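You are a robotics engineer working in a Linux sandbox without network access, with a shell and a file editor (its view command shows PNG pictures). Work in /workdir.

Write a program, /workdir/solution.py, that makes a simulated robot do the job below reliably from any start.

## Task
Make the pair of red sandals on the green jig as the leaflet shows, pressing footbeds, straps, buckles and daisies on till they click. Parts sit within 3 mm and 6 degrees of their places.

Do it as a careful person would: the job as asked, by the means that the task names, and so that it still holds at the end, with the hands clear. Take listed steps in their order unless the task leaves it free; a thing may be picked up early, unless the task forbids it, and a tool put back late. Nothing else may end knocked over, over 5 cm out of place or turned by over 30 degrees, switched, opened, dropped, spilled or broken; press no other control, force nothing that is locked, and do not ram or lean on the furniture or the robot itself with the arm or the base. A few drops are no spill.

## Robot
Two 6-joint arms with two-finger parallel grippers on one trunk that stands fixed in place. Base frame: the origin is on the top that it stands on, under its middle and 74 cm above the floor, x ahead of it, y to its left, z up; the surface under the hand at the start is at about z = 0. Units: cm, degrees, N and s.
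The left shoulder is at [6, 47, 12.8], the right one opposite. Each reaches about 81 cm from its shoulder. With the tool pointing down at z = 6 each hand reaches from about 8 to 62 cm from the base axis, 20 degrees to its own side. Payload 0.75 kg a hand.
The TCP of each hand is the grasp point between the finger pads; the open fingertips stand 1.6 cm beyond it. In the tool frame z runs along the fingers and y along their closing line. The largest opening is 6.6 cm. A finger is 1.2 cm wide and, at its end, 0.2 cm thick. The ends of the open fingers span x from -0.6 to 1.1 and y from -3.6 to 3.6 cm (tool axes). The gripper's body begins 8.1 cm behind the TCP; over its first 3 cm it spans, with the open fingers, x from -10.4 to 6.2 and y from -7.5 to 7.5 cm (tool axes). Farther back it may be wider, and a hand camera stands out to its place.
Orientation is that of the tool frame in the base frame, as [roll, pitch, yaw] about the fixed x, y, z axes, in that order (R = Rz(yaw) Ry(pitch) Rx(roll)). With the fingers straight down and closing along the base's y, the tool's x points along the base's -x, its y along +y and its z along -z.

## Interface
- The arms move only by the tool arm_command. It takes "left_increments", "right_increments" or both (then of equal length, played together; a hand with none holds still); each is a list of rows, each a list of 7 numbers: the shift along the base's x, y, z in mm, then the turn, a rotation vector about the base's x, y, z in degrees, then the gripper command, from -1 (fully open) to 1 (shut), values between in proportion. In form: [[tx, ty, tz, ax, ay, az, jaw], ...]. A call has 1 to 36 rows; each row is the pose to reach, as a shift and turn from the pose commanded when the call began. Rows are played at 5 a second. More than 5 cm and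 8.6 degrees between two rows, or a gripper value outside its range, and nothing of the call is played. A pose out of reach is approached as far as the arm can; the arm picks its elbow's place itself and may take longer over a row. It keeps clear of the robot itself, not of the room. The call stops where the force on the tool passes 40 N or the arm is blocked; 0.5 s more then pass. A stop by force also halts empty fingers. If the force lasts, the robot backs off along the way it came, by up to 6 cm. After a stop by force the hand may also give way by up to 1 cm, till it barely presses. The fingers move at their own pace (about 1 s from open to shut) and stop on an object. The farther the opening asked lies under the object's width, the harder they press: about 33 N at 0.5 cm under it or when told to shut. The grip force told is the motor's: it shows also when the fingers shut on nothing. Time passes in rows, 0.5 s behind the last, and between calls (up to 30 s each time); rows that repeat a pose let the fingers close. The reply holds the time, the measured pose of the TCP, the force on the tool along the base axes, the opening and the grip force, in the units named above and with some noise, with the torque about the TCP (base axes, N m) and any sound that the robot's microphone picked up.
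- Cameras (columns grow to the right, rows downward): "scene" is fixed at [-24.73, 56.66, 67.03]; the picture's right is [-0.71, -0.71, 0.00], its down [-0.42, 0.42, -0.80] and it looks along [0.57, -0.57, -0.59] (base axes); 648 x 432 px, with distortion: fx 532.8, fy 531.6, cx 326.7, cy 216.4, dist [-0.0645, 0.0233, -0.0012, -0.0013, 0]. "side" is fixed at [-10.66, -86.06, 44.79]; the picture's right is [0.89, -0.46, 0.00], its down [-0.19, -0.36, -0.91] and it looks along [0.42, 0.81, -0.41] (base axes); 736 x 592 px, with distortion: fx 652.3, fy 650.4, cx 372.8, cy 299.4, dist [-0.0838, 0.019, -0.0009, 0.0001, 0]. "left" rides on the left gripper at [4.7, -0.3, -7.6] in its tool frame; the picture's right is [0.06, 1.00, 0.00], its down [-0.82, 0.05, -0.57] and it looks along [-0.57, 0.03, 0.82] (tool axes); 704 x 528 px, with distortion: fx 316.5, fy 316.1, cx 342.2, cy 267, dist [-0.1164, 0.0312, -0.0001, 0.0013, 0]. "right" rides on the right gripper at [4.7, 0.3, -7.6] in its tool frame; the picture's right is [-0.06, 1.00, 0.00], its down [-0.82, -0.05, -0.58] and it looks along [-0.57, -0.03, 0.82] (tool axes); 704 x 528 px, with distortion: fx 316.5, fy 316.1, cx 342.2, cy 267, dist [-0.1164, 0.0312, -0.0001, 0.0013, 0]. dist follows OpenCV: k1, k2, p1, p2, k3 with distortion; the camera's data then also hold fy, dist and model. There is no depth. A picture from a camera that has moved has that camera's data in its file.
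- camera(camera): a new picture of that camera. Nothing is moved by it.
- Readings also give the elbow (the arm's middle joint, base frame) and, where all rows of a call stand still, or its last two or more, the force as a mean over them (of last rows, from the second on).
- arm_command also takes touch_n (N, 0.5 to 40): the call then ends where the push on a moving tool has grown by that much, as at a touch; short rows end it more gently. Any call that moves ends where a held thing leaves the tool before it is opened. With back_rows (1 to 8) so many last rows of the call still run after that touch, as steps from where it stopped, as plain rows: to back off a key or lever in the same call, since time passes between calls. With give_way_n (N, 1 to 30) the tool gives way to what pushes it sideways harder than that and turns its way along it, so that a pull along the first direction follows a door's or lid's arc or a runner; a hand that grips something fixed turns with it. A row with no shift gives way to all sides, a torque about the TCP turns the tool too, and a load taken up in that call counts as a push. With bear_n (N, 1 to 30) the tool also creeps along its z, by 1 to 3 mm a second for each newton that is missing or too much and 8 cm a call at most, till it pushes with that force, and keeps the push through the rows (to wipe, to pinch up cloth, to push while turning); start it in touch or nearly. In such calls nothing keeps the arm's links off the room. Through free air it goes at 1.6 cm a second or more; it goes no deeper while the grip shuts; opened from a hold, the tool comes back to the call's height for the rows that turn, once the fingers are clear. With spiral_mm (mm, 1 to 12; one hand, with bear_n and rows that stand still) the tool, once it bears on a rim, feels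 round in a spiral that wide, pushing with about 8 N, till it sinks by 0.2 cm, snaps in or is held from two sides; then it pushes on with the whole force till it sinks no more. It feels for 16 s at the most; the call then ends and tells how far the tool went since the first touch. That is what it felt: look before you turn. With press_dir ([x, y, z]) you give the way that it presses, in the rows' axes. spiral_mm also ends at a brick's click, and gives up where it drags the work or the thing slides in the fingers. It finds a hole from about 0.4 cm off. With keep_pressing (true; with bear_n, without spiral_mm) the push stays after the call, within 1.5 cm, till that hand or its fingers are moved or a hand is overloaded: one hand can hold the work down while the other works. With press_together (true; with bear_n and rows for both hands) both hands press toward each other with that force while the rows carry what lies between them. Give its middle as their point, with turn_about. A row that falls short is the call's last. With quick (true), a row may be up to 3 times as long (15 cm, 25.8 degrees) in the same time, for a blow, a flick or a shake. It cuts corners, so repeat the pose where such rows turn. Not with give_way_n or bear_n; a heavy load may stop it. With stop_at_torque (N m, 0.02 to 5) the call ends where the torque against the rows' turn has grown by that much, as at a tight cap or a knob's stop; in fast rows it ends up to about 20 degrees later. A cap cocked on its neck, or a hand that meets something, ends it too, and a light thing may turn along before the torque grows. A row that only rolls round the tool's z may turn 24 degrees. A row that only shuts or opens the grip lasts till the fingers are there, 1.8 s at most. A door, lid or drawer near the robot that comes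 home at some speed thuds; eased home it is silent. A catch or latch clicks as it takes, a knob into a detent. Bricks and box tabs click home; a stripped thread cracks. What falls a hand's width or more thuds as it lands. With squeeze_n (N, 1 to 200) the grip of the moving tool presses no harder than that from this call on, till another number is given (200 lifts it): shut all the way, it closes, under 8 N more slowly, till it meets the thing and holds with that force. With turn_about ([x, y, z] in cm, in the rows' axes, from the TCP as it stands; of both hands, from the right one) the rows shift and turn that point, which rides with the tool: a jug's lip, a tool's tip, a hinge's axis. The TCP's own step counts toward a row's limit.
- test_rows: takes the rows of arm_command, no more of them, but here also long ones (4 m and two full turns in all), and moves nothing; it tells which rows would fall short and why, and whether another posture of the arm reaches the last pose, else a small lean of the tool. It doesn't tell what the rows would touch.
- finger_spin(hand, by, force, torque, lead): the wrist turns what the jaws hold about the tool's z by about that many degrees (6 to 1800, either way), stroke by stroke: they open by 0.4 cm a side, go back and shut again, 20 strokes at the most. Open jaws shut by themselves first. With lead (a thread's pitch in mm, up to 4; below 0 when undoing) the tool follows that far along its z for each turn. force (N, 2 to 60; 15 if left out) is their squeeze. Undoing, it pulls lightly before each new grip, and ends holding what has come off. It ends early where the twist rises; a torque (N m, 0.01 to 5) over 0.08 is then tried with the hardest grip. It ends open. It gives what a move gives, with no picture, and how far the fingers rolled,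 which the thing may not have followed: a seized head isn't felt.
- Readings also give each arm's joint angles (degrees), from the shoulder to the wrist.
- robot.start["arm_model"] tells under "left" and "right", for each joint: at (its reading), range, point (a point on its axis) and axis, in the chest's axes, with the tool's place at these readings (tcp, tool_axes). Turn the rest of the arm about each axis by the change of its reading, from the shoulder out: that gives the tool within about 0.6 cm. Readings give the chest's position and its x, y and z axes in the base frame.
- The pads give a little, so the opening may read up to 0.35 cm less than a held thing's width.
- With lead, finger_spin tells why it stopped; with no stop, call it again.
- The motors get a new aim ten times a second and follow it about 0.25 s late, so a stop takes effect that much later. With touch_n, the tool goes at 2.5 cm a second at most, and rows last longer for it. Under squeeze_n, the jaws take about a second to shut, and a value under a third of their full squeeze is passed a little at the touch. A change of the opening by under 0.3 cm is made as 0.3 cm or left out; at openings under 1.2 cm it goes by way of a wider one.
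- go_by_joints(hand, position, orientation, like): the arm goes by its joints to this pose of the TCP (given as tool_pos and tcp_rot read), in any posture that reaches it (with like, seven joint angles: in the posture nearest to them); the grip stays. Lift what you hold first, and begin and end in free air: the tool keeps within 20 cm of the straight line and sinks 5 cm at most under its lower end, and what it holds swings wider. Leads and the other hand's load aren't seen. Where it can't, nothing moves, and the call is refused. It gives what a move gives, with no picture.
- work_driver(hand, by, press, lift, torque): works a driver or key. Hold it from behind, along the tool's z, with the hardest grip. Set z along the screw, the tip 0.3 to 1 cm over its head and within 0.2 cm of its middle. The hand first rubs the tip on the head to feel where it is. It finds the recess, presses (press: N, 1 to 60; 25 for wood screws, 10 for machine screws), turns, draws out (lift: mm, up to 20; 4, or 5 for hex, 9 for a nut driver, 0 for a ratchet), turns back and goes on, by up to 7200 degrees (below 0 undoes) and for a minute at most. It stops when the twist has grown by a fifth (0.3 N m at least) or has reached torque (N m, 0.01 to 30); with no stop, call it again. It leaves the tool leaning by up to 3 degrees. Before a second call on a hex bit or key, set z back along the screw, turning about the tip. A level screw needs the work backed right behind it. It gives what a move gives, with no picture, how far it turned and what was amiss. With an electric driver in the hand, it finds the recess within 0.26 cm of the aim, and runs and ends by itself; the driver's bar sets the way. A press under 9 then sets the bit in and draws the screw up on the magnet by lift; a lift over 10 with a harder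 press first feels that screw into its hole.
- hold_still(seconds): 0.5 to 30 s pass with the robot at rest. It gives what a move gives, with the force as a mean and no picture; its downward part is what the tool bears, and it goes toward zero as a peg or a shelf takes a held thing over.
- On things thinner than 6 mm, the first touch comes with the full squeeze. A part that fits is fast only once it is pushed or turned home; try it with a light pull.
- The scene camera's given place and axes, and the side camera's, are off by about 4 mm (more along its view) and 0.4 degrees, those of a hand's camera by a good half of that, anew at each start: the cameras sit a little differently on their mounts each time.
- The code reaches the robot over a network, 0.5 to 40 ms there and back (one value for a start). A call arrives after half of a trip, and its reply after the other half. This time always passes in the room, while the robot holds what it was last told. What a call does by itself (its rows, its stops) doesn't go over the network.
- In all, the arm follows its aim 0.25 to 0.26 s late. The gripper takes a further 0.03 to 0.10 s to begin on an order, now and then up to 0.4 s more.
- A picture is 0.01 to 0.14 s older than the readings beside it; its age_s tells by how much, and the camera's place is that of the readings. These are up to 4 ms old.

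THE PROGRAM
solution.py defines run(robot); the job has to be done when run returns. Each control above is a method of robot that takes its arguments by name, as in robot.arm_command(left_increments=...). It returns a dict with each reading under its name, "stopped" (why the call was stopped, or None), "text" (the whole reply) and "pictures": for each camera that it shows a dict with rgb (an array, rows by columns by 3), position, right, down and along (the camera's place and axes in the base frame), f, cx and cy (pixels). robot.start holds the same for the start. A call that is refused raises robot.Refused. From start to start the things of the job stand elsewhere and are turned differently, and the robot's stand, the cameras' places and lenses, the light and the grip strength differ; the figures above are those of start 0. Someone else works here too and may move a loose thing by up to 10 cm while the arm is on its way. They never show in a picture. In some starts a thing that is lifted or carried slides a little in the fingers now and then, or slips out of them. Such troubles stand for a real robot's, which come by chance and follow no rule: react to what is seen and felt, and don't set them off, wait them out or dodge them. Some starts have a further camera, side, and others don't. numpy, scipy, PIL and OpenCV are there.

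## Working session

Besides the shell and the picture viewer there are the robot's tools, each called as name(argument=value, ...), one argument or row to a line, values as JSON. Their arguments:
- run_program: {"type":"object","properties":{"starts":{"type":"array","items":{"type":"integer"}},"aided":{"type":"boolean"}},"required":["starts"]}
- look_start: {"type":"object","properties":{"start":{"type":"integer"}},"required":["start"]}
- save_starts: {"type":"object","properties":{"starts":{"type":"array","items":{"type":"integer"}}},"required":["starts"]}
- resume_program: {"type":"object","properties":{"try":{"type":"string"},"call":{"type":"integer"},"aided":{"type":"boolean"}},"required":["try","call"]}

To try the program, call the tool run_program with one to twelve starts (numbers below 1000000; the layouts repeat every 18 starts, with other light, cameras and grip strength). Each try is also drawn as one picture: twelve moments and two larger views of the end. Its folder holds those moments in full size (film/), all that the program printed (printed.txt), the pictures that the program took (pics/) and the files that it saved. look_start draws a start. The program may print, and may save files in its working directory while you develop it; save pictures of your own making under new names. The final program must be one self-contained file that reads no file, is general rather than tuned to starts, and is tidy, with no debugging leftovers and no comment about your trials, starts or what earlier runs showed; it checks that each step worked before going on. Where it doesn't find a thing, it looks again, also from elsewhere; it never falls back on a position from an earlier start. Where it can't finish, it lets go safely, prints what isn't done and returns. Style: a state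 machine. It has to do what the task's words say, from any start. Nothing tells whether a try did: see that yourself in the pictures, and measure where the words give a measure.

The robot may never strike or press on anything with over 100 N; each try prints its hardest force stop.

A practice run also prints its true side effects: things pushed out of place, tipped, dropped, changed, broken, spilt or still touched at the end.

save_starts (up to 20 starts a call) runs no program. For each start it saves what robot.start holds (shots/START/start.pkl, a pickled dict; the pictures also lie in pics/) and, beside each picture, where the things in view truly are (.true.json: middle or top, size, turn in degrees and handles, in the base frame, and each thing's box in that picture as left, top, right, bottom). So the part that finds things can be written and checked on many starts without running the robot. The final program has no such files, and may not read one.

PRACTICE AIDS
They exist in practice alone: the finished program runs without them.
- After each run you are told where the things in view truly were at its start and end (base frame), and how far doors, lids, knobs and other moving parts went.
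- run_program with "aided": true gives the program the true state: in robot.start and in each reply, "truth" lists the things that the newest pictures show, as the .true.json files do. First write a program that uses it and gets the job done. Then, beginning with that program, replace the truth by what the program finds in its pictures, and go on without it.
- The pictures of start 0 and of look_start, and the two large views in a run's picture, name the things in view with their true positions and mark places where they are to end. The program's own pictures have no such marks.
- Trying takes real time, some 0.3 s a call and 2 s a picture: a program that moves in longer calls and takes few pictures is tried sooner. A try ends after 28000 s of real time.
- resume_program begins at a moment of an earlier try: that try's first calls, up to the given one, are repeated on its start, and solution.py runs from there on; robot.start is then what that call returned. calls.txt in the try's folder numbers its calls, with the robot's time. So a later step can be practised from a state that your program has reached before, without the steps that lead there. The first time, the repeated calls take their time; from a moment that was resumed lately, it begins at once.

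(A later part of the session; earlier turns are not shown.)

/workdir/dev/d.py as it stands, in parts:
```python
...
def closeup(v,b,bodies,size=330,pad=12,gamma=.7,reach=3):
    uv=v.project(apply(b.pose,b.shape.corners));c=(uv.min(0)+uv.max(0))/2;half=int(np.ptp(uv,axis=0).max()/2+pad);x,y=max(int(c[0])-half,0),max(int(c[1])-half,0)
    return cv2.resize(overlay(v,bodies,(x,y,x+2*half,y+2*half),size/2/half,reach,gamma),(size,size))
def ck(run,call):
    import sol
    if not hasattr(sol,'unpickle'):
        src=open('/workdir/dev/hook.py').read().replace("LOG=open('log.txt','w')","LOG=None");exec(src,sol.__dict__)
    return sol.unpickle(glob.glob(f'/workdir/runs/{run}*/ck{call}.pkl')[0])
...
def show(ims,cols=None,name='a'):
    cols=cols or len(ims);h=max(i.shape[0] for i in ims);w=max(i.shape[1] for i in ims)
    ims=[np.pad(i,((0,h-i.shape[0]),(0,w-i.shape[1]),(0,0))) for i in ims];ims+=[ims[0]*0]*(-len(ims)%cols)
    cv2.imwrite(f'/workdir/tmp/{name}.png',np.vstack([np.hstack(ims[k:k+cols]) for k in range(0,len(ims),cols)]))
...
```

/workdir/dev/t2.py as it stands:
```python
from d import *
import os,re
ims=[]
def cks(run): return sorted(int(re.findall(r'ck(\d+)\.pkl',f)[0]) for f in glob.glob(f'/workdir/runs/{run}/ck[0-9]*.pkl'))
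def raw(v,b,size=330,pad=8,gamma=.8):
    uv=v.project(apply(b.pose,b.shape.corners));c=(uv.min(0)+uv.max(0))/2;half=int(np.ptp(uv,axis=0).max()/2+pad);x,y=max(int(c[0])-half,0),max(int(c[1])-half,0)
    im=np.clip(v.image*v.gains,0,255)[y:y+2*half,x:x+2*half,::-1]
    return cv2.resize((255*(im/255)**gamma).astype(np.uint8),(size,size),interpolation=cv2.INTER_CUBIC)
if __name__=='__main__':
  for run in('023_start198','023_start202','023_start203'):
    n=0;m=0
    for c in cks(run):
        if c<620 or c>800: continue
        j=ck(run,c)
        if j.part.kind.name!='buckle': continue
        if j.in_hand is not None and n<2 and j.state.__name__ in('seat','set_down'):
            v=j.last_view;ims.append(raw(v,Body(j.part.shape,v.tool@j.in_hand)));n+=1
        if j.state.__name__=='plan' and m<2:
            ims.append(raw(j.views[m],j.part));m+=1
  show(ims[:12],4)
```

```bash
cd /workdir/dev; cat > t6.py <<'E'
from t2 import *
ims=[]
for run,c in(('028_start210','fail231'),('028_start205','fail574'),('028_start204','fail201')):
    j=ck(run,c);p=j.part;b=j.bench
    if p.pose is None: p.pose=ck(run,193).part.pose
    for v in j.views: ims.append(closeup(v,p,b.bodies,440,8,.8,4))
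show(ims[::2]+ims[1::2],3)
E
python t6.py
```

```text
Traceback (most recent call last):
  File "/workdir/dev/t6.py", line 4, in <module>
    j=ck(run,c);p=j.part;b=j.bench
  File "/workdir/dev/d.py", line 33, in ck
    return sol.unpickle(glob.glob(f'/workdir/runs/{run}*/ck{call}.pkl')[0])
                        ~~~~~~~~~~~~~~~~~~~~~~~~~~~~~~~~~~~~~~~~~~~~~~~^^^
IndexError: list index out of range
```

View /workdir/tmp/a.png

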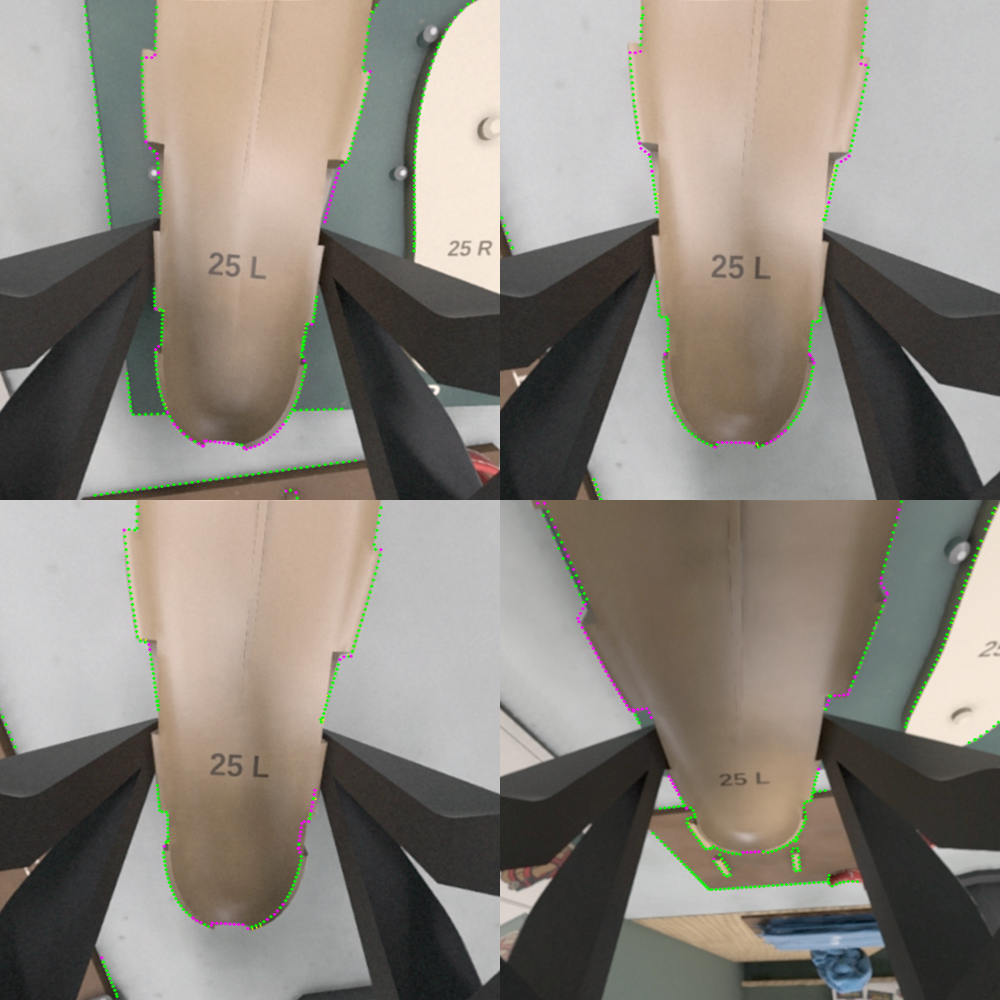

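```bash
cd /workdir; wc -l src/*; cat src/k_job.py
```

```text
  105 src/a_geometry.py
  214 src/b_shapes.py
  260 src/c_vision.py
  143 src/d_kinematics.py
   63 src/e_room.py
  211 src/f_hand.py
  122 src/g_search.py
  125 src/h_parts.py
  182 src/i_bench.py
  116 src/j_plan.py
  432 src/k_job.py
 1973 total
# ---------------------------------------------------------------- the job

# Where a hand looks for things: x, y to its own side, distance, heading to its own side, pitch.
SURVEY = [(32, 0, 30, -55, 0), (32, 3, 28, 0, -10), (22, 6, 25, -100, 0), (28, 20, 30, -130, 0),
          (14, 26, 30, -110, -10), (8, 26, 30, -60, -15), (24, 32, 26, -80, -10), (24, 40, 30, 0, -20),
          (38, 38, 30, 35, -15), (42, 36, 26, -60, -5), (44, 22, 30, -10, -5), (28, 22, 25, 20, -5)]
# Where a part is tried that doesn't go on, in the tool's axes.
NUDGES = [(0, 0), (0, 0), (.18, 0), (-.18, 0), (.09, .16), (-.09, -.16), (-.09, .16), (.09, -.16)]
PRESSES = (4, 7, 10, 13, 16, 19, 22, 25)
MOST_FORCE = 32
PATIENCE = 16  # setbacks with one part


class Setback(Exception):
    """A step didn't work; the job goes on from the state that is named."""

    def __init__(self, why, state, weight=1):
        super().__init__(why)
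        self.state, self.weight = state, weight


class Job:
    """The state machine: each state is a method that returns the next one."""

    def __init__(self, robot):
        self.robot = robot
        self.hands = [Hand(robot, name) for name in ('left', 'right')]
        self.bench = Bench(self.hands)
        self.hand = None  # the working arm; the other one is parked
        self.part = self.step = None
        self.views = []  # close-ups of the part as it lies
        self.last_place = None  # where it was last known to be
        self.in_hand = None  # its pose in the tool's axes while it is held
        self.as_taken = None  # the same when it was taken, or when it had last shifted
        self.setbacks = collections.Counter()  # by part
        self.tries = 0  # to press the part on as it is held
        self.state = self.survey

    def run(self):
        while self.state:
            try:
                self.state = self.state()
            except Exception as trouble:  # whatever it is, the hands must end safe
                print(f'{self.part.name if self.part else "survey"}: {trouble}')
                self.setbacks[self.part] += getattr(trouble, 'weight', 1)
                patient = self.setbacks[self.part] <= PATIENCE
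                self.state = getattr(trouble, 'state', self.recover) if patient else self.give_up
        missing = [part.name for part in self.bench.parts if part.on_jig is None]
        print('Not done: ' + ', '.join(missing) if missing else 'Both sandals are made.')

    # ---- moving and looking

    def travel(self, goals):
        """Takes the working hand to the first of these poses that it can reach."""
        points, levels = gripper_points(round(self.hand.grip or self.hand.opening, 1))
        if self.in_hand is not None:
            load = apply(self.in_hand, self.part.shape.dots(.5)[0])
            points, levels = np.vstack([points, load]), np.r_[levels, np.zeros(len(load), int)]
        room = self.bench.room([] if self.in_hand is None else [self.part])
        self.hand.lag = np.zeros(6)
        for goal, tight in [(goal, False) for goal in goals[:60]] + [(goal, True) for goal in goals[:60:6]]:
            path = self.hand.route(goal, room, points, levels, tight)
            if path is not None:
                return self.hand.follow(path)
        raise Blocked('no free way')

    def park(self):
        self.travel([pose(down(), (31, 45 * self.hand.side, 20))])

    def take_turn(self, hand):
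        if self.hand not in (hand, None):
            self.park()
        self.hand = hand

    def nearest_hand(self, point):
        return min(self.hands, key=lambda hand: np.linalg.norm(hand.shoulder[:3, 3] - point))

    def look(self):
        """A picture of the working hand, which also improves the calibration."""
        view = self.hand.view()
        view.hide_fingers(FINGER, self.hand.opening)
        self.follow_load(view)
        self.bench.learn_from(view)
        self.follow_load(view)
        return view

    def follow_load(self, view):
        if self.in_hand is not None:
            self.part.pose = view.tool @ self.in_hand

    @property
    def new_angle(self):
        """After each setback things are looked at from other sides."""
        return (0, 25, -25, 50, -50)[self.setbacks[self.part] % 5]

    def look_round(self, point, distance, headings, pitch):
        """Pictures of a point, from headings counted from the arm's own direction to it."""
        self.take_turn(self.nearest_hand(point))
        self.hand.grip = FULL_OPENING
        ahead = np.degrees(np.arctan2(*(point - self.hand.shoulder[:3, 3])[1::-1]))
        views = []
        for heading in headings:
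            self.travel(self.hand.viewpoints(point, distance, ahead + heading + self.new_angle, pitch))
            views.append(self.look())
        return views

    def sweep(self, hand, take_picture):
        """Pictures of the hand's half of the table."""
        self.take_turn(hand)
        hand.grip, views = FULL_OPENING, []
        for x, y, distance, heading, pitch in SURVEY:
            point = np.array([x, y * hand.side, 1])
            self.travel(hand.viewpoints(point, distance, heading * hand.side + self.new_angle, pitch))
            views.append(take_picture())
        return views

    def measure_load(self):
        """Looks how the part sits in the fingers, where it may have slid or swung."""
        if abs(self.hand.opening - self.step.grasp.width) > (1.1 if self.part.kind.soft else .33):
            raise Setback('it is not properly between the fingers', self.recover)
        view, part = self.look(), self.part
        squash = np.clip(self.hand.opening / self.step.grasp.width, .92, 1)
        shape = part.shape.squashed(squash) if part.kind.soft else part.shape
        part.pose = view.tool @ self.as_taken
        seen = self.bench.find_in_hand(part, shape, view)
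        if seen is None:
            raise Setback('it is not seen in the fingers', self.recover)
        part.pose, self.in_hand = seen, invert(view.tool) @ seen
        distance, angle = apart(invert(self.in_hand), invert(self.as_taken))
        if distance > .3 or angle > 6:
            self.as_taken = self.in_hand
        return view

    def load_has_shifted(self):
        distance, angle = apart(invert(self.in_hand), self.step.grasp.tool)
        return distance > .6 or angle > 7

    def choose_step(self, planner):
        """Takes the planner's best step that keeps the robot clear of itself."""
        for _ in range(40):
            step = planner.first_step()
            if step is None:
                break
            self.take_turn(step.hand)
            barred = [self.in_hand is None and not self.can_reach(self.part.pose, step.grasp),
                      not self.can_reach(step.goal, step.grasp)]
            if not any(barred):
                self.step = step
                return True
            planner.rule_out(barred)
        return False

    def can_reach(self, place, grasp):
        tool = place @ grasp.tool
        path = self.hand.detour(grasp.backed_off(tool, STAND_OFF), (1, 1))[::-6][::-1]
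        return self.hand.can_follow(np.vstack([path, self.hand.linkage.joints(tool)]))

    def planner(self, under_way=None):
        return Planner(self.part, self.bench.seat_of(self.part), self.hands, self.bench.room([self.part]), under_way)

    def release(self):
        """Lets go and backs off; on the sandal the fingers open just a little, as the next strap is close."""
        hand, grasp = self.hand, self.step.grasp
        self.part.pose, self.in_hand = hand.tool @ self.in_hand, None
        on_sandal = apart(self.bench.seat_of(self.part), self.part.pose)[0] < 1 and not self.part.kind.soft
        hand.set_grip(min(grasp.gap, grasp.width + .7) if on_sandal else grasp.gap)
        hand.slide(grasp.backed_off(hand.tool, STAND_OFF), .7)

    def holds_fast(self):
        """If the part in the grip is in its place, presses it, pulls lightly and looks whether the sandal follows."""
        hand, part = self.hand, self.part
        sandal, seat = self.bench.sandal(part.side), self.bench.seat_of(part)
        if not sandal or apart(seat, part.pose)[0] > .6:
            return False
        if not part.kind.soft:
            hand.snapped = False
            self.press_until_snap(shift(z=seat[2, 3] - part.pose[2, 3]) @ hand.tool, .6 * part.kind.lead_in)
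            if hand.snapped:
                return True
        start = hand.tool
        hand.slide(shift(z=.6) @ start, .2)
        view = self.look()
        others = [body for body in self.bench.bodies if body not in sandal]
        stays, comes = [fit_edges([Body(below.shape, lift @ below.pose) for below in sandal], [view], others, start,
                                  spread(.06, .5), (5, 3, 2)).share for lift in (np.eye(4), hand.tool @ invert(start))]
        if comes > stays:
            hand.slide(start, .2)
        return comes > stays

    def press_until_snap(self, contact, too_high):
        """Presses harder and harder; gives up where the tool stays too high or sinks too far."""
        hand = self.hand
        for force in PRESSES:
            hand.push(contact, force)
            height = hand.tool[2, 3] - contact[2, 3]
            if hand.snapped or hand.force[2] > MOST_FORCE or height < -.7 or (height > too_high and force > 12):
                break
        hand.relax()

    # ---- states

    def survey(self):
        """Calibrates both arms on the jig and the boards, and finds the parts."""
        self.bench = Bench(self.hands)
        for hand in self.hands:
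            hand.recover_aim()
        self.hand = self.hand or self.hands[1]
        views = {hand: self.sweep(hand, hand.view) for hand in self.hands}
        for hand in self.hands:
            hand.learn_camera(views[hand])
            if not self.bench.find_landmarks(hand, views[hand]):
                raise Setback('the jig or a board is not found', self.survey)
        for reaches in ((10, 6, 3), (4, 2)):
            self.bench.recalibrate(sum(views.values(), []), reaches)
        for part in self.bench.parts:
            self.bench.find(part, views[self.hands[part.side < 0]], self.bench.half(part.side))
        return self.choose

    def choose(self):
        """The next part in the leaflet's order; after a pop, all that was pressed onto that footbed is tried again."""
        if any(hand.popped for hand in self.hands):
            for hand in self.hands:
                hand.popped = False
            for part in self.bench.sandal(self.part.side)[2:]:
                part.on_jig = None
            raise Setback('something has popped off', self.choose, 3)
        self.part = next((part for part in self.bench.parts if part.on_jig is None), None)
        if self.part is None:
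            return self.finish
        return self.search if self.part.pose is None else self.examine

    def examine(self):
        """Measures from close by how the part lies."""
        self.last_place = self.part.middle
        self.views = self.look_round(self.last_place, 14 + self.part.shape.radius, (55, -55), 12)
        if not self.bench.find(self.part, self.views, self.last_place[:2, None] + (-4, 4)):
            raise Setback('it is not where it was', self.search_near)
        return self.plan

    def search_near(self):
        views = self.look_round(self.last_place * (1, 1, 0), 30, (-100, -30, 30, 100), -5)
        found = self.bench.find(self.part, views, self.last_place[:2, None] + (-14, 14))
        return self.examine if found else self.search

    def search(self):
        for side in (self.part.side, -self.part.side):
            if self.bench.find(self.part, self.sweep(self.hands[side < 0], self.look), self.bench.half(side, 6)):
                return self.examine
        raise Setback('it is not found', self.search, 3)

    def plan(self):
        if not self.choose_step(self.planner()):
            raise Setback('no way to take it', self.examine)
        return self.approach

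    def approach(self):
        """Goes to stand before the part, and checks that it is still there."""
        grasp, part = self.step.grasp, self.part
        self.hand.grip = grasp.gap
        self.travel([grasp.backed_off(part.pose @ grasp.tool, STAND_OFF)])
        view, planned = self.look(), part.pose
        check = self.bench.refine(part, [view], (10, 6, 3, 2), (.12, 2))
        distance, angle = apart(planned, part.pose)
        part.pose = planned
        if check.count > 20 and (check.share < .35 or distance > .5 or angle > 10):
            raise Setback('it has been moved', self.examine)
        self.bench.measure(part, self.views + [view, view])
        return self.pick

    def pick(self):
        hand, grasp, part = self.hand, self.step.grasp, self.part
        part.failed_grasps.append(grasp)
        goal = part.pose @ grasp.tool
        hand.slide(grasp.backed_off(goal, 2))
        hand.settle(grasp.backed_off(goal, 2), .08)
        hand.slide(goal, .4)
        if hand.miss(goal) > .45:
            hand.slide(grasp.backed_off(goal, STAND_OFF), .7)
            raise Setback('the fingers do not get round it', self.examine)
        hand.settle(goal, .12, 1)
        self.in_hand = self.as_taken = invert(hand.tool) @ part.pose
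        hand.set_grip(0, 7, squeeze_n=10 if part.kind.soft else 200)
        if self.holds_fast():
            part.failed_grasps.pop()
            self.release()
            return self.inspect
        hand.slide(shift(z=STAND_OFF) @ hand.tool, .8)
        self.measure_load()
        part.failed_grasps.pop()
        self.tries = 0
        return self.carry

    def carry(self):
        """Brings the part above its goal; a part that has shifted in the fingers may need another goal."""
        if self.load_has_shifted() or self.tries >= len(NUDGES):
            self.step.grasp = replace(self.step.grasp, tool=invert(self.in_hand))
            planner = self.planner(self.step)
            if self.tries:
                planner.bar_seats()
            if not self.choose_step(planner):
                raise Setback('no place for it as it is held', self.recover)
            self.tries = 0
        self.travel([shift(z=STAND_OFF) @ self.step.goal @ invert(self.in_hand)])
        view = self.measure_load()
        if self.load_has_shifted():
            raise Setback('it has shifted in the fingers', self.carry)
        if self.step.seats and self.part.kind is not OUTSOLE:
            self.bench.fit_sandal(self.part.side, [view], .06)
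        return self.seat if self.step.seats else self.set_down

    def set_down(self):
        goal = self.step.goal @ invert(self.in_hand)
        self.hand.slide(shift(z=.8) @ goal)
        self.hand.settle(shift(z=.8) @ goal, .1)
        self.hand.slide(shift(z=-.05) @ goal, .25)
        self.release()
        return self.examine

    def seat(self):
        """Lines the part up just above its seat, lowers it and presses it on."""
        hand, part = self.hand, self.part
        hover = shift(z=part.kind.lead_in + .45)
        hand.slide(hover @ self.bench.seat_of(part) @ invert(self.in_hand), .7)
        view = self.measure_load()
        if part.kind is not OUTSOLE:
            self.bench.fit_sandal(part.side, [view], .06)
        contact = self.bench.seat_of(part) @ invert(self.in_hand)
        contact[:2, 3] += contact[:2, :2] @ NUDGES[self.tries]
        hand.slide(hover @ contact, .3)
        hand.settle(hover @ contact)
        hand.snapped = False
        if part.kind.soft:
            hand.slide(contact, .2)
            hand.push(contact, 2)
            is_home = hand.tool[2, 3] - contact[2, 3] < .4
        else:
            hand.slide(shift(z=.2) @ contact, .2)
            self.press_until_snap(contact, .6 * part.kind.lead_in)
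            is_home = hand.snapped
        if is_home:
            self.release()
            return self.press if part.kind is FOOTBED and not hand.snapped else self.inspect
        self.tries += 1
        hand.slide(shift(z=STAND_OFF) @ hand.tool, .5)
        self.measure_load()
        return self.carry

    def press(self):
        """The footbed is too soft to be pressed on by its sides, so the shut fingertips press its top."""
        hand, part = self.hand, self.part
        self.bench.refine(part, [self.look()], (10, 6, 3, 2), (.2, 3))
        distance, angle = apart(self.bench.seat_of(part), part.pose)
        if distance > .5 or angle > 4:
            raise Setback('it does not lie on its pegs', self.examine)
        hand.set_grip(0, 6, squeeze_n=200)
        rotation = hand.tool[:3, :3]
        for y in (-.8, *np.array(PEGS)[:, 1]):
            contact = pose(rotation, apply(self.bench.seat_of(part), np.array([[0, y, 1.8]]))[0]) @ shift(-PAD_MIDDLE, 0, -TIP)
            hand.slide(shift(z=1.5) @ contact)
            hand.slide(shift(z=.2) @ contact, .25)
            self.press_until_snap(contact, 1.2)
            hand.slide(shift(z=1.5) @ contact)
            if hand.snapped:
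                break
        hand.slide(shift(z=STAND_OFF) @ contact)
        if not hand.snapped:
            raise Setback('it has not clicked', self.examine)
        return self.inspect

    def inspect(self):
        """Checks that the part sits in its place, and measures the sandal anew."""
        part = self.part
        seat = part.pose = self.bench.seat_of(part)
        views = self.look_round(part.middle, 12 + part.shape.radius, (55, -55), 10)
        fit = self.bench.refine(part, views)
        distance, angle = apart(seat, part.pose)
        if fit.share < .4 or distance > (.26 if part.kind is OUTSOLE else .5) or angle > 25 / part.shape.radius:
            raise Setback('it does not sit in its place', self.examine)
        self.bench.accept(part, views)
        return self.choose

    def recover(self):
        """After a stop: gets clear, and lays down whatever is still held."""
        hand = self.hand
        hand.slide(shift(z=3) @ hand.tool, .7)
        hand.recover_aim()
        if self.part is None:
            return self.survey
        if self.in_hand is not None and hand.opening > .12:
            self.part.pose = hand.tool @ self.in_hand
            return self.lay_down
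        if self.in_hand is not None:
            self.part.pose, self.in_hand = hand.tool @ self.in_hand, None
            self.last_place, self.part.pose = self.part.middle, None
            return self.search_near
        return self.search if self.part.pose is None else self.examine

    def lay_down(self):
        """Lowers a badly held part onto a free spot until it touches, and lets go."""
        hand, part = self.hand, self.part
        spots = sorted(free_spots(part, self.bench.room([part]), [hand]),
                       key=lambda spot: np.linalg.norm(spot - part.middle))
        goals = []
        for spot in spots:
            for tool in hand.upright_poses():
                corners = apply(tool @ self.in_hand, part.shape.corners)
                under = np.r_[corners[:, :2].mean(0), min(corners[:, 2].min(), tool[2, 3] - TIP - .1)]
                goals.append(shift(*spot - under + (0, 0, 3)) @ tool)
        self.travel(goals)
        hand.slide(shift(z=-2.9) @ hand.tool, .25)
        self.release()
        return self.examine

    def finish(self):
        self.park()

    def give_up(self):
        """Lets go safely and gets clear; each step is tried whatever became of the one before."""
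            self.hand.recover_aim()
            if self.in_hand is not None:
                self.lay_down()
            self.hand.set_grip(FULL_OPENING)
            self.hand.slide(shift(z=STAND_OFF) @ self.hand.tool)
        self.in_hand = None
            self.park()


def run(robot):
    Job(robot).run()
```

```bash
cd /workdir; cat src/b_shapes.py src/c_vision.py
```

```text
# ---------------------------------------------------------------- shapes
# Left parts; x runs across the foot, y from heel to toe, z up from the underside.

RED, TAN, CREAM, GREEN, MINT, BROWN, WHITE, STEEL, YELLOW, BLACK, TABLE, SHADE = range(12)
SOLE = [(-.04, -8.32), (1.53, -7.66), (2.32, -5.81), (2.45, -2.93), (2.59, -.86), (3, 1.89), (3.1, 4.46),
        (2.44, 7.18), (.66, 8.37), (-1.55, 7.5), (-2.87, 5.22), (-3.17, 2.57), (-2.9, .07), (-2.58, -3.21),
        (-2.39, -5.91), (-1.64, -7.65)]
PINS = [(1.61, -8.23), (3.49, 1.87), (2.94, 7.29), (-2.94, 6.3), (-3.58, 1.91), (-1.68, -8.23)]
PEGS = [(.06, -5.23), (.06, 3.55)]
NOTCHES = [(-5.15, -3.88, 2.16, -2.24), (-1.63, .64, 2.23, -2.44), (2.79, 4.47, 2.84, -2.77)]
FOOTPRINT = np.array([-5.48, .27, 1.7])
BOARD_TOP = .8


class Shape:
    """A mesh made of closed solids, each given as corners, triangles and colour."""

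    def __init__(self, solids):
        self.solids = solids
        starts = np.cumsum([0] + [len(corners) for corners, _, _ in solids])
        self.corners = np.vstack([corners for corners, _, _ in solids])
        self.faces = np.vstack([faces + start for start, (_, faces, _) in zip(starts, solids)])
        self.colours = np.concatenate([[colour] * len(faces) for _, faces, colour in solids])
        a, b, c = np.swapaxes(self.corners[self.faces], 0, 1)
        self.areas = np.linalg.norm(np.cross(b - a, c - a), axis=1) / 2
        self.normals = unit(np.cross(b - a, c - a))
        halves = self.faces[:, [0, 1, 1, 2, 2, 0]].reshape(-1, 2)
        order = np.lexsort((halves.max(1), halves.min(1)))
        self.edges, self.edge_faces = halves[order[::2]], order.reshape(-1, 2) // 3
        low, high = self.corners.min(0), self.corners.max(0)
        self.middle, self.radius = (low + high) / 2, np.linalg.norm(self.corners - (low + high) / 2, axis=1).max()

    def mirrored(self):
        return Shape([(corners * [-1, 1, 1], faces[:, ::-1], colour) for corners, faces, colour in self.solids])

    def squashed(self, share):
        return Shape([(corners * [share, 1, 1], faces, colour) for corners, faces, colour in self.solids])

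    @functools.lru_cache(maxsize=None)
    def dots(self, gap):
        """Points about a gap apart all over the surface, with their faces."""
        count = int(self.areas.sum() / gap ** 2)
        steps = np.arange(count) + .5
        faces = np.searchsorted(np.cumsum(self.areas), steps * gap ** 2)
        along, across = np.sqrt(steps * .7548777 % 1)[:, None], (steps * .5698403 % 1)[:, None]
        a, b, c = np.swapaxes(self.corners[self.faces[faces]], 0, 1)
        return a + along * (b - a + across * (c - b)), faces


def cross2(a, b):
    return a[..., 0] * b[..., 1] - a[..., 1] * b[..., 0]


def triangulate(outline):
    """Triangles that fill a counter-clockwise outline, by clipping ears."""
    left, triangles = list(range(len(outline))), []
    while len(left) > 3:
        points = outline[left]
        before, after = np.roll(points, 1, 0), np.roll(points, -1, 0)
        for k in np.argsort(np.linalg.norm(before - after, axis=1)):
            a, b, c = before[k], points[k], after[k]
            inside = np.min([cross2(q - p, points - p) for p, q in ((a, b), (b, c), (c, a))], axis=0) > 1e-9
            if cross2(b - a, c - b) > 1e-9 and not inside.any():
                break
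        triangles.append([left[k - 1], left[k], left[(k + 1) % len(left)]])
        left.pop(k)
    return np.array(triangles + [left])


def loft(rings, colour, cap=None):
    """A solid through rings that run counter-clockwise as seen from the last one."""
    rings = np.asarray(rings, float)
    count, size = rings.shape[:2]
    a = np.arange((count - 1) * size)
    b = a - a % size + (a + 1) % size
    cap = np.array([[0, k, k + 1] for k in range(1, size - 1)]) if cap is None else cap
    faces = np.vstack([np.c_[a, b, b + size], np.c_[a, b + size, a + size], cap[:, ::-1], cap + (count - 1) * size])
    return rings.reshape(-1, 3), faces, colour


def raised(outline, z):
    return np.c_[outline, np.broadcast_to(z, len(outline))]


def slab(outline, bottom, top, colour):
    return loft([raised(outline, bottom), raised(outline, top)], colour, triangulate(outline))


def spindle(centre, profile, colour, sides=12):
    circle = turn(2, np.arange(sides) * 360 / sides)[:, :2, 0]
    return loft([raised(centre + radius * circle, z) for radius, z in profile], colour)


def oblong(half_x, half_y, radius=.02, steps=2):
    signs = np.repeat([(1, 1), (-1, 1), (-1, -1), (1, -1)], steps, axis=0)
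    angles = np.add.outer(np.arange(4) * 90, np.linspace(0, 90, steps)).ravel()
    return signs * [half_x - radius, half_y - radius] + radius * turn(2, angles)[:, :2, 0]


def outward(path):
    along = unit(np.gradient(path, axis=0))
    return np.c_[along[:, 1], -along[:, 0]]


def sole_outline(grow=0., count=64):
    curve = CubicSpline(np.arange(len(SOLE) + 1), SOLE + SOLE[:1], bc_type='periodic')
    path = curve(np.arange(-1, count + 1) * len(SOLE) / count)
    return (path + grow * outward(path))[1:-1]


def band(path, sections):
    """Rings round a flat path; a section lies along the path's normal and across its plane."""
    return np.concatenate([path[:, None] + sections[..., :1] * outward(path)[:, None], sections[..., 1:]], -1)


def make_jig():
    top = FOOTPRINT[2]
    left = Shape([slab(sole_outline() + FOOTPRINT[:2], top - .01, top + .01, MINT)]
                 + [spindle(pin + FOOTPRINT[:2], [(.2, top), (.2, 2.3), (.06, 2.5)], STEEL, 6) for pin in PINS])
    return Shape([slab(oblong(11.5, 10.75, .1), 0, top, GREEN)] + left.solids + left.mirrored().solids)


def make_board():
    rails = [slab(oblong(3, .35) + place, BOARD_TOP, 1.5, TAN) for place in itertools.product((8.6, -1.15), (0, 9.2))]
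    return Shape([slab(oblong(12.5, 14), 0, BOARD_TOP, BROWN)] + rails)


def make_outsole():
    """Its wall lies in shade, so what shows is the rim of its top."""
    pegs = [spindle(peg, [(.36, .97), (.36, 1.4), (.28, 1.5)], CREAM) for peg in PEGS]
    return Shape([slab(sole_outline(.09), 0, .95, SHADE), slab(sole_outline(.09), .95, .99, CREAM)] + pegs)


def make_footbed():
    outline = sole_outline(-.05, 256)
    tip = outline[:, 1].argmax()
    sides = []
    for side, (sign, rim) in enumerate(((1, outline[:tip + 1]), (-1, outline[:tip - 1:-1]))):
        rim = rim[sign * rim[:, 0] > .66 * (rim[:, 1] < 0) - 9 * (rim[:, 1] >= 0)]
        length = np.r_[0, np.cumsum(np.linalg.norm(np.diff(rim, axis=0), axis=1))]
        ends = np.reshape([-9, *np.array(NOTCHES)[:, :2].ravel(), 9], (4, 2))
        points = [(sign * .66, -7.97)]
        for k, count in enumerate((7, 3, 3, 9)):
            at = np.linspace(*np.interp(ends[k], rim[:, 1], length), count)
            points += zip(np.interp(at, length, rim[:, 0]), np.interp(at, length, rim[:, 1]))
            points += [(notch[2 + side], y) for notch in NOTCHES[k:k + 1] for y in notch[:2]]
        sides.append(np.array(points))
    notched = np.vstack([sides[0], sides[1][-2::-1]])
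    return Shape([slab(sole_outline(-.05), 0, .85, TAN), slab(notched, .85, 1.75, TAN)])


def make_heel_strap():
    half = np.array([(2.4, 1.08), (2.19, -.46), (1.58, -1.37), (.78, -1.87)])
    knots = np.vstack([half * [-1, 1], (0, -2.03), half[::-1]])
    length = np.r_[0, np.cumsum(np.linalg.norm(np.diff(knots, axis=0), axis=1))]
    bow = CubicSpline(length, knots, bc_type=((1, [0, -1]), (1, [0, 1])))(np.linspace(0, length[-1], 21))
    path = np.vstack([(-2.4, 2.2), bow, (2.4, 2.2)])
    section = oblong(.19, .825, .17, 3) + (0, 3.775)
    solids = [loft(band(path, np.tile(section, (len(path), 1, 1)))[:, ::-1], RED)]
    for place, size, tip in (((2.4, 1.6), (.19, .6), (.5, .8)), ((-2.4, 1.6), (.19, .6), (.5, .8)),
                             ((0, -2.03), (.6, .19), (.8, .5))):
        leg = oblong(*size)
        solids.append(loft([raised(leg * tip + place, 0), raised(leg + place, .21), raised(leg + place, 3.25)], RED))
    return Shape(solids)


def make_arch(half_span, spring, radii, half_width, slant, boss_top):
    """A strap over the foot: straight legs up to the spring, then a bow with these radii."""
    angles = np.linspace(0, 180, 23)
    radius = CubicSpline(np.linspace(0, 180, 11), [half_span, *radii, half_span], bc_type='clamped')(angles)
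    bow = radius[:, None] * turn(2, angles)[:, :2, 0] + (0, spring)
    path = np.vstack([(half_span, 0), (half_span, .3), bow, (-half_span, .3), (-half_span, 0)])
    sections = np.tile(oblong(.18, half_width, .14, 3), (len(path), 1, 1))
    sections[[0, -1]] *= (.9, 1 - .18 / half_width)
    rings = band(path, sections)[..., [0, 2, 1]]
    rings[..., 2] -= slant * rings[..., 1] * ramp(path[:, 1:], spring, path[:, 1].max())
    stud = [(r, boss_top + z) for r, z in ((.15, -.1), (.21, .27), (.17, .4), (.06, .48))]
    return Shape([loft(rings, RED), spindle((STUD_X, 0), [(.64, boss_top - .5), (.64, boss_top)], RED, 14),
                  spindle((STUD_X, 0), stud, STEEL, 10)])


def make_buckle():
    """A red core in two steel hoops, with a bar across its top."""
    circle, path = turn(2, np.arange(10) * 36)[:, :2, 0], oblong(1.038, .77, .296, 4)
    away = (path - oblong(.868, .6, .126, 4))[:, None]
    hoops = [np.dstack([path[:, None] + circle[:, :1] * away, np.tile(z + .17 * circle[:, 1], (len(path), 1))])
             for z in (.18, .63)]
    bar = [np.insert(.11 * circle + (0, .68), 1, y, axis=1) for y in (.77, -.77)]
    return Shape([loft(np.r_[hoop, hoop[:1]][:, ::-1], STEEL) for hoop in hoops] + [loft(bar, STEEL)]
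                 + [slab(oblong(1.05, .75), 0, .55, RED), slab(path - away[:, 0], .55, .62, RED)])


def make_daisy():
    rays = turn(2, np.arange(48) * 7.5 - 22.5)[:, :2, 0]
    radii = np.tile([.79, .885, 1.01, 1.02, 1.01, .885], 8)[:, None]
    rings = [raised((radii - inset) * rays, z) for inset, z in ((.13, 0), (0, .115), (0, .66), (.13, .76))]
    return Shape([loft(rings, WHITE, triangulate(radii * rays)),
                  spindle((0, 0), [(.4, .75), (.38, .86), (.25, .87), (.03, .9)], YELLOW, 16)])


def finger_rings(sections, opening):
    """Rings of the finger on the tool's +y side; a section is z and the limits of x and y."""
    return np.array([[(x0, y0, z), (x1, y0, z), (x1, y1, z), (x0, y1, z)]
                     for z, x0, x1, y0, y1 in sections]) + (0, .987 * opening / 2, 0)


def make_fingers(sections, opening):
    rings = finger_rings(sections, opening)
    return Shape([loft(rings, BLACK), loft(rings[:, ::-1] * [1, -1, 1], BLACK)])


STUD_X = -.29
FINGERTIP = [(-3.2, -1.94, 1.76, .49, 2.3), (1.6, -.16, .83, 0, .15)]
FINGER = [(-6.2, -2.6, 2.8, .2, 5.6), (-4.2, -2.3, 2.1, .5, 3.4)] + FINGERTIP
# ---------------------------------------------------------------- pictures

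TABLE_GREY = 180
PALE = (TAN, CREAM, MINT, WHITE)
LOOK_ALIKES = {WHITE: (WHITE, CREAM, STEEL), STEEL: (STEEL, WHITE)}
ANY = (-9, -8, 8, 9)
# Soft limits of log green, log red over green and log blue over green, against the table's colour.
LOOKS = {
    RED: [(ANY, (.3, .6, 8, 9), (-.6, -.4, 8, 9)), ((-.9, -.6, 8, 9), (.24, .38, 8, 9), (-.19, -.12, 8, 9))],
    TAN: [((-.85, -.45, 8, 9), (.08, .14, .29, .42), (-.55, -.42, -.12, -.06)),
          (ANY, (.08, .14, .29, .42), (-.55, -.42, -.3, -.22))],
    CREAM: [((-1.1, -.5, 8, 9), (-.02, .04, .11, .17), (-.26, -.17, -.06, -.02)),
            ((.15, .3, 8, 9), (-.05, -.01, .11, .17), (-.26, -.17, 0, .04))],
    GREEN: [((-9, -8, -.45, -.1), (-.45, -.33, -.1, -.04), (-.2, -.13, 0, .06))],
    MINT: [((-.75, -.35, 8, 9), (-.27, -.2, -.1, -.04), (-.17, -.11, -.03, .02))],
    BROWN: [((-9, -8, -.6, -.2), (.08, .17, .32, .45), (-.42, -.32, -.13, -.05))],
    WHITE: [((-1.4, -.8, 8, 9), (.005, .045, .11, .2), (-.2, -.09, .02, .07))],
    STEEL: [((-1.6, -1, 8, 9), (-.13, -.05, .14, .35), (-.12, -.05, .06, .12))],
    YELLOW: [((-1.6, -1, 8, 9), (0, .1, .35, .5), (-9, -8, -.6, -.38))],
    BLACK: [((-9, -8, -.9, -.4), ANY, ANY)],
    TABLE: [((-1.6, -1, 8, 9), (-.08, -.03, .02, .06), (-.08, -.03, .03, .08))],
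    SHADE: [(ANY, ANY, ANY)],
}
BLOWN = np.float32((273, 255, 237))  # pixels too bright for the camera have lost their colour; they count as cream


@dataclass(eq=False)
class Body:
    shape: Shape
    pose: np.ndarray

    @property
    def middle(self):
        return apply(self.pose, self.shape.middle[None])[0]


def likeness(colour, rgb):
    """How well balanced pixels fit a colour, from 0 to 1."""
    red, green, blue = np.moveaxis(np.log((rgb + 6) / (TABLE_GREY + 6)), -1, 0)
    traits = green, red - green, blue - green
    return np.max([np.prod([ramp(trait, a, b) * ramp(trait, d, c) for trait, (a, b, c, d) in zip(traits, box)], 0)
                   for box in LOOKS[colour]], 0)


@functools.lru_cache(maxsize=None)
def undistortion(width, height, f, fy, cx, cy, dist):
    """Maps to a slightly larger picture without distortion, its valid pixels and its centre."""
    size, centre = (width + 60, height + 44), np.array([cx + 30, cy + 22])
    columns, rows = cv2.initUndistortRectifyMap(
        np.array([[f, 0, cx], [0, fy, cy], [0, 0, 1]]), np.array(dist), None,
        np.array([[f, 0, centre[0]], [0, f, centre[1]], [0, 0, 1]]), size, cv2.CV_32FC1)
    valid = (columns > 3) & (columns < width - 4) & (rows > 3) & (rows < height - 4)
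    return columns, rows, valid.astype(np.uint8), centre


def sample(image, pixels, how=cv2.INTER_LINEAR):
    """Values of an image at pixels (rows, columns, 2); zero outside it."""
    return cv2.remap(image, pixels.astype(np.float32), None, how)


class View:
    """A picture of a hand camera, with the joint angles at which it was taken."""

    def __init__(self, picture, linkage, joints, gains):
        height, width = picture['rgb'].shape[:2]
        columns, rows, valid, self.centre = undistortion(
            width, height, *[picture[key] for key in ('f', 'fy', 'cx', 'cy')], tuple(picture['dist']))
        self.f, self.linkage, self.joints, self.gains = picture['f'], linkage, joints, gains
        self.image = cv2.remap(cv2.GaussianBlur(picture['rgb'], (0, 0), .6), columns, rows, cv2.INTER_CUBIC)
        self.free = valid.copy()
        self.located = None, None

    @property
    def tool(self):
        """Where the tool was, by the newest calibration."""
        if self.located[0] is not self.linkage.errors:
            self.located = self.linkage.errors, self.linkage.tool(self.joints)
        return self.located[1]

    @property
    def pose(self):
        return self.tool @ self.linkage.mount

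    def pixels(self, points):
        """Pixels of points given in the camera's axes."""
        return points[..., :2] / np.maximum(points[..., 2:], .3) * self.f + self.centre

    def project(self, points):
        return self.pixels(apply(invert(self.pose), points))

    def colours(self, pixels):
        rgb = sample(self.image, pixels).astype(np.float32)
        blown = ramp(rgb[..., :2].min(-1, keepdims=True), 244, 253)
        return rgb * self.gains * (1 - blown) + blown * BLOWN * self.gains.max()

    def shows(self, pixels):
        return sample(self.free, pixels, cv2.INTER_NEAREST) > 0

    def hide(self, points):
        """Takes the hull of these points out of the picture."""
        hull = cv2.convexHull(self.project(points).round().astype(np.int32))
        cv2.fillConvexPoly(self.free, hull, 0)
        cv2.polylines(self.free, [hull], True, 0, 7)

    def hide_fingers(self, sections, opening):
        rings = finger_rings(sections, opening)
        for side, k in itertools.product((1, -1), range(len(rings) - 1)):
            self.hide(apply(self.tool, rings[k:k + 2].reshape(-1, 3) * [1, side, 1]))

    def find_edges(self, pixels, normals, colours, reach):
        """How far along its normal each outline pixel's true edge lies, and how clear that edge is."""
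        steps = np.arange(-reach - 3, reach + 4)
        line = pixels[:, None] + steps[:, None] * normals[:, None]
        beside = 1.2 * normals[:, None, ::-1] * (-1, 1)
        profile = (self.colours(line - beside) + self.colours(line) + self.colours(line + beside)) / 3
        change = profile[:, 2:] - profile[:, :-2]
        steel = colours[:, None] == STEEL
        steepness = np.where(steel, change @ (1, -.5, -.5), np.linalg.norm(change, axis=-1) / 2)
        before, here, after = steepness[:, 1:-3], steepness[:, 2:-2], steepness[:, 3:-1]
        alike = np.zeros(profile.shape[:2])
        for colour in np.unique(colours):
            alike[colours == colour] = likeness(colour, profile[colours == colour])
        alike = np.where(steel, 1 - likeness(RED, profile), alike) if steel.any() else alike
        darker = change[:, 2:-2].sum(-1) < 0
        ends = np.maximum(1 - alike[:, 5:-1], np.isin(colours, PALE)[:, None] * np.where(darker, .7, .3))
        ends = np.where(colours[:, None] == BLACK, ~darker, ends)
        scores = (alike[:, 1:-5] * ends * ramp(here / (profile[:, 3:-3].mean(-1) + 25), .02, .12)
                  * (here >= before) * (here > after) * self.shows(line[:, 3:-3]))
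        offsets = steps[3:-3] + .5 * (before - after) / np.minimum(before - 2 * here + after, -1e-6)
        best = np.arange(len(pixels)), (scores * np.exp(-.85 * (steps[3:-3] / reach) ** 2)).argmax(1)
        return np.clip(offsets[best], -reach - 1, reach + 1), scores[best]


class Aspect:
    """The side of a body that is turned to a camera."""

    def __init__(self, view, body):
        self.view, self.shape = view, body.shape
        in_camera = invert(view.pose) @ body.pose
        self.corners = apply(in_camera, self.shape.corners)
        eye = invert(in_camera)[:3, 3]
        self.facing = ((eye - self.shape.corners[self.shape.faces[:, 0]]) * self.shape.normals).sum(1) > 0
        triangles = self.corners[self.shape.faces[self.facing]]
        walls = np.cross(triangles[:, [2, 0, 1]], triangles[:, [1, 2, 0]])
        self.volumes, self.walls = (walls[:, 0] * triangles[:, 0]).sum(1), walls.astype(np.float32)
        pixels = view.pixels(self.corners)
        self.low, self.high = pixels.min(0), pixels.max(0)

    def hits(self, pixels):
        """Which pixels' rays meet the body, at what depth and colour; the farthest first."""
        inside = np.flatnonzero(((pixels >= self.low) & (pixels <= self.high)).all(1))
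        rays = raised((pixels[inside] - self.view.centre) / self.view.f, 1).astype(np.float32)
        a, b, c = [rays @ self.walls[:, k].T for k in range(3)]
        ray, face = np.nonzero(np.minimum(np.minimum(a, b), c) >= 0)
        depth = self.volumes[face] / (a[ray, face] + b[ray, face] + c[ray, face] + 1e-12)
        order = np.argsort(-depth)
        return inside[ray[order]], depth[order], self.shape.colours[self.facing][face[order]]

    def outline(self, aspects, step):
        """Points a step apart on the visible outline, with their pixels' normals and their colours.

        Steel gleams too much to show its outline, save where it borders on red.
        """
        first, second = self.facing[self.shape.edge_faces.T]
        edges = np.vstack([self.shape.edges[first & ~second], self.shape.edges[second & ~first, ::-1]])
        faces = np.r_[self.shape.edge_faces[first & ~second, 0], self.shape.edge_faces[second & ~first, 1]]
        a, b = self.corners[edges[:, 0]], self.corners[edges[:, 1]]
        length = np.r_[0, np.cumsum(np.linalg.norm(np.cross(unit(a), unit(b)), axis=1) * self.view.f)]
        at = np.arange(step / 2, length[-1], step)
        k = np.searchsorted(length, at, 'right') - 1
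        points = a[k] + (b[k] - a[k]) * ((at - length[k]) / np.diff(length)[k])[:, None]
        normals, colours = unit(np.cross(a[k], b[k])[:, :2]), self.shape.colours[faces[k]]
        pixels, z = self.view.pixels(points), points[:, 2]
        keep = (z > 2) & self.view.shows(pixels[None])[0] if len(z) else z > 2
        points, normals, colours, pixels, z = points[keep], normals[keep], colours[keep], pixels[keep], z[keep]
        (outer, inner), (behind, own) = np.reshape(
            cast(aspects, np.vstack([pixels + 1.5 * normals, pixels - .7 * normals])), (2, 2, -1))
        keep = (own == colours) & (behind != colours) & (inner > z - .45) & (outer > z - .4)
        keep &= (colours != SHADE) & ((colours != STEEL) | (behind == RED))
        inlaid = (colours == RED) & (behind == STEEL)
        normals[inlaid], colours[inlaid] = -normals[inlaid], STEEL
        return points[keep], normals[keep], colours[keep]


def cast(aspects, pixels):
    """Depth and colour of the nearest surface at each pixel."""
    depths, colours = np.full(len(pixels), 1e3), np.full(len(pixels), TABLE)
    for aspect in aspects:
        ray, depth, colour = aspect.hits(pixels)
        nearer = (depth > 0) & (depth < depths[ray])
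        depths[ray[nearer]], colours[ray[nearer]] = depth[nearer], colour[nearer]
    return depths, colours


def in_line(view, bodies, group):
    """The bodies that may hide the group or lie behind it."""
    def cones(these):
        rays = np.reshape([body.middle for body in these], (-1, 3)) - view.pose[:3, 3]
        sines = np.array([body.shape.radius for body in these]) / np.linalg.norm(rays, axis=1)
        return unit(rays), np.arcsin(np.minimum(sines, 1))
    (rays, widths), (own_rays, own_widths) = cones(bodies), cones(group)
    near = (np.arccos(np.clip(rays @ own_rays.T, -1, 1)) < widths[:, None] + own_widths).any(1)
    return [body for body, keep in zip(bodies, near) if keep and body not in group]


@dataclass
class Fit:
    carry: np.ndarray  # takes the bodies from where they were thought to where they are seen
    information: np.ndarray
    share: float  # of the visible outline that lies on edges
    count: int


def fit_edges(group, views, others, frame, spreads, reaches, step=4., bloom=.01):
    """Moves a rigid group of bodies onto the edges in the views.

    Spreads bound that move in the frame's axes; the outline may look about bloom pixels too large or too small.
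    """
    scenery = [[Aspect(view, body) for body in in_line(view, others, group)] for view in views]
    moved, prior = np.eye(4), np.diag(np.r_[spreads, bloom] ** -2.)
    for reach in reaches:
        carry = frame @ moved @ invert(frame)
        rows = [np.zeros((0, 9))]
        for view, still in zip(views, scenery):
            aspects = [Aspect(view, Body(body.shape, carry @ body.pose)) for body in group]
            points, normals, colours = map(np.concatenate, zip(*[
                aspect.outline(aspects + still, step) for aspect in aspects]))
            if len(points):
                ways = view.f / points[:, 2:] * np.c_[normals, -(normals * points[:, :2]).sum(1) / points[:, 2]]
                to_frame = invert(frame @ moved) @ view.pose
                ways = ways @ to_frame[:3, :3].T
                rows.append(np.c_[ways, np.cross(apply(to_frame, points), ways), np.ones(len(ways)),
                                  np.transpose(view.find_edges(view.pixels(points), normals, colours, reach))])
        rows = np.vstack(rows)
        slopes, offsets, clear = rows[:, :7], rows[:, 7], rows[:, 8] * (rows[:, 8] > .12)
        change, so_far = np.zeros(7), np.r_[to_twist(moved), 0]
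        for scale in np.maximum(reach / np.array([1.5, 3, 5, 5]), .5):
            weights = clear / (1 + ((offsets - slopes @ change) / scale) ** 2) / (2 * scale) ** 2
            information = (slopes.T * weights) @ slopes
            change = np.linalg.solve(information + prior, slopes.T @ (weights * offsets) - prior @ so_far)
        moved = moved @ from_twist(change[:6])
    on_edge = (clear > 0) * ramp(abs(offsets - slopes @ change), 2, 1)
    return Fit(frame @ moved @ invert(frame), information[:6, :6], on_edge.sum() / (len(rows) + 5), len(rows))


def filling(body, views, others):
    """How well the pictures show the body's colours where they should be seen, from 0 to 1."""
    alike, colours = [np.zeros(0)], [np.zeros(0, int)]
    for view in views:
        aspect = Aspect(view, body)
        pixels = level_grid(*np.linspace(aspect.low, aspect.high, 24).T, 0)[..., :2]
        rgb, pixels = view.colours(pixels)[view.shows(pixels)], pixels[view.shows(pixels)]
        depths, own = cast([aspect], pixels)
        seen = depths < cast([Aspect(view, other) for other in in_line(view, others, [body])], pixels)[0]
        for colour in np.unique(own[seen]):
            alike.append(likeness(colour, rgb[seen & (own == colour)]))
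            colours.append(np.full(len(alike[-1]), colour))
    alike, colours = np.concatenate(alike), np.concatenate(colours)
    return min([alike[colours == colour].mean() for colour in np.unique(colours)
                if (colours == colour).mean() > .08], default=0)
```

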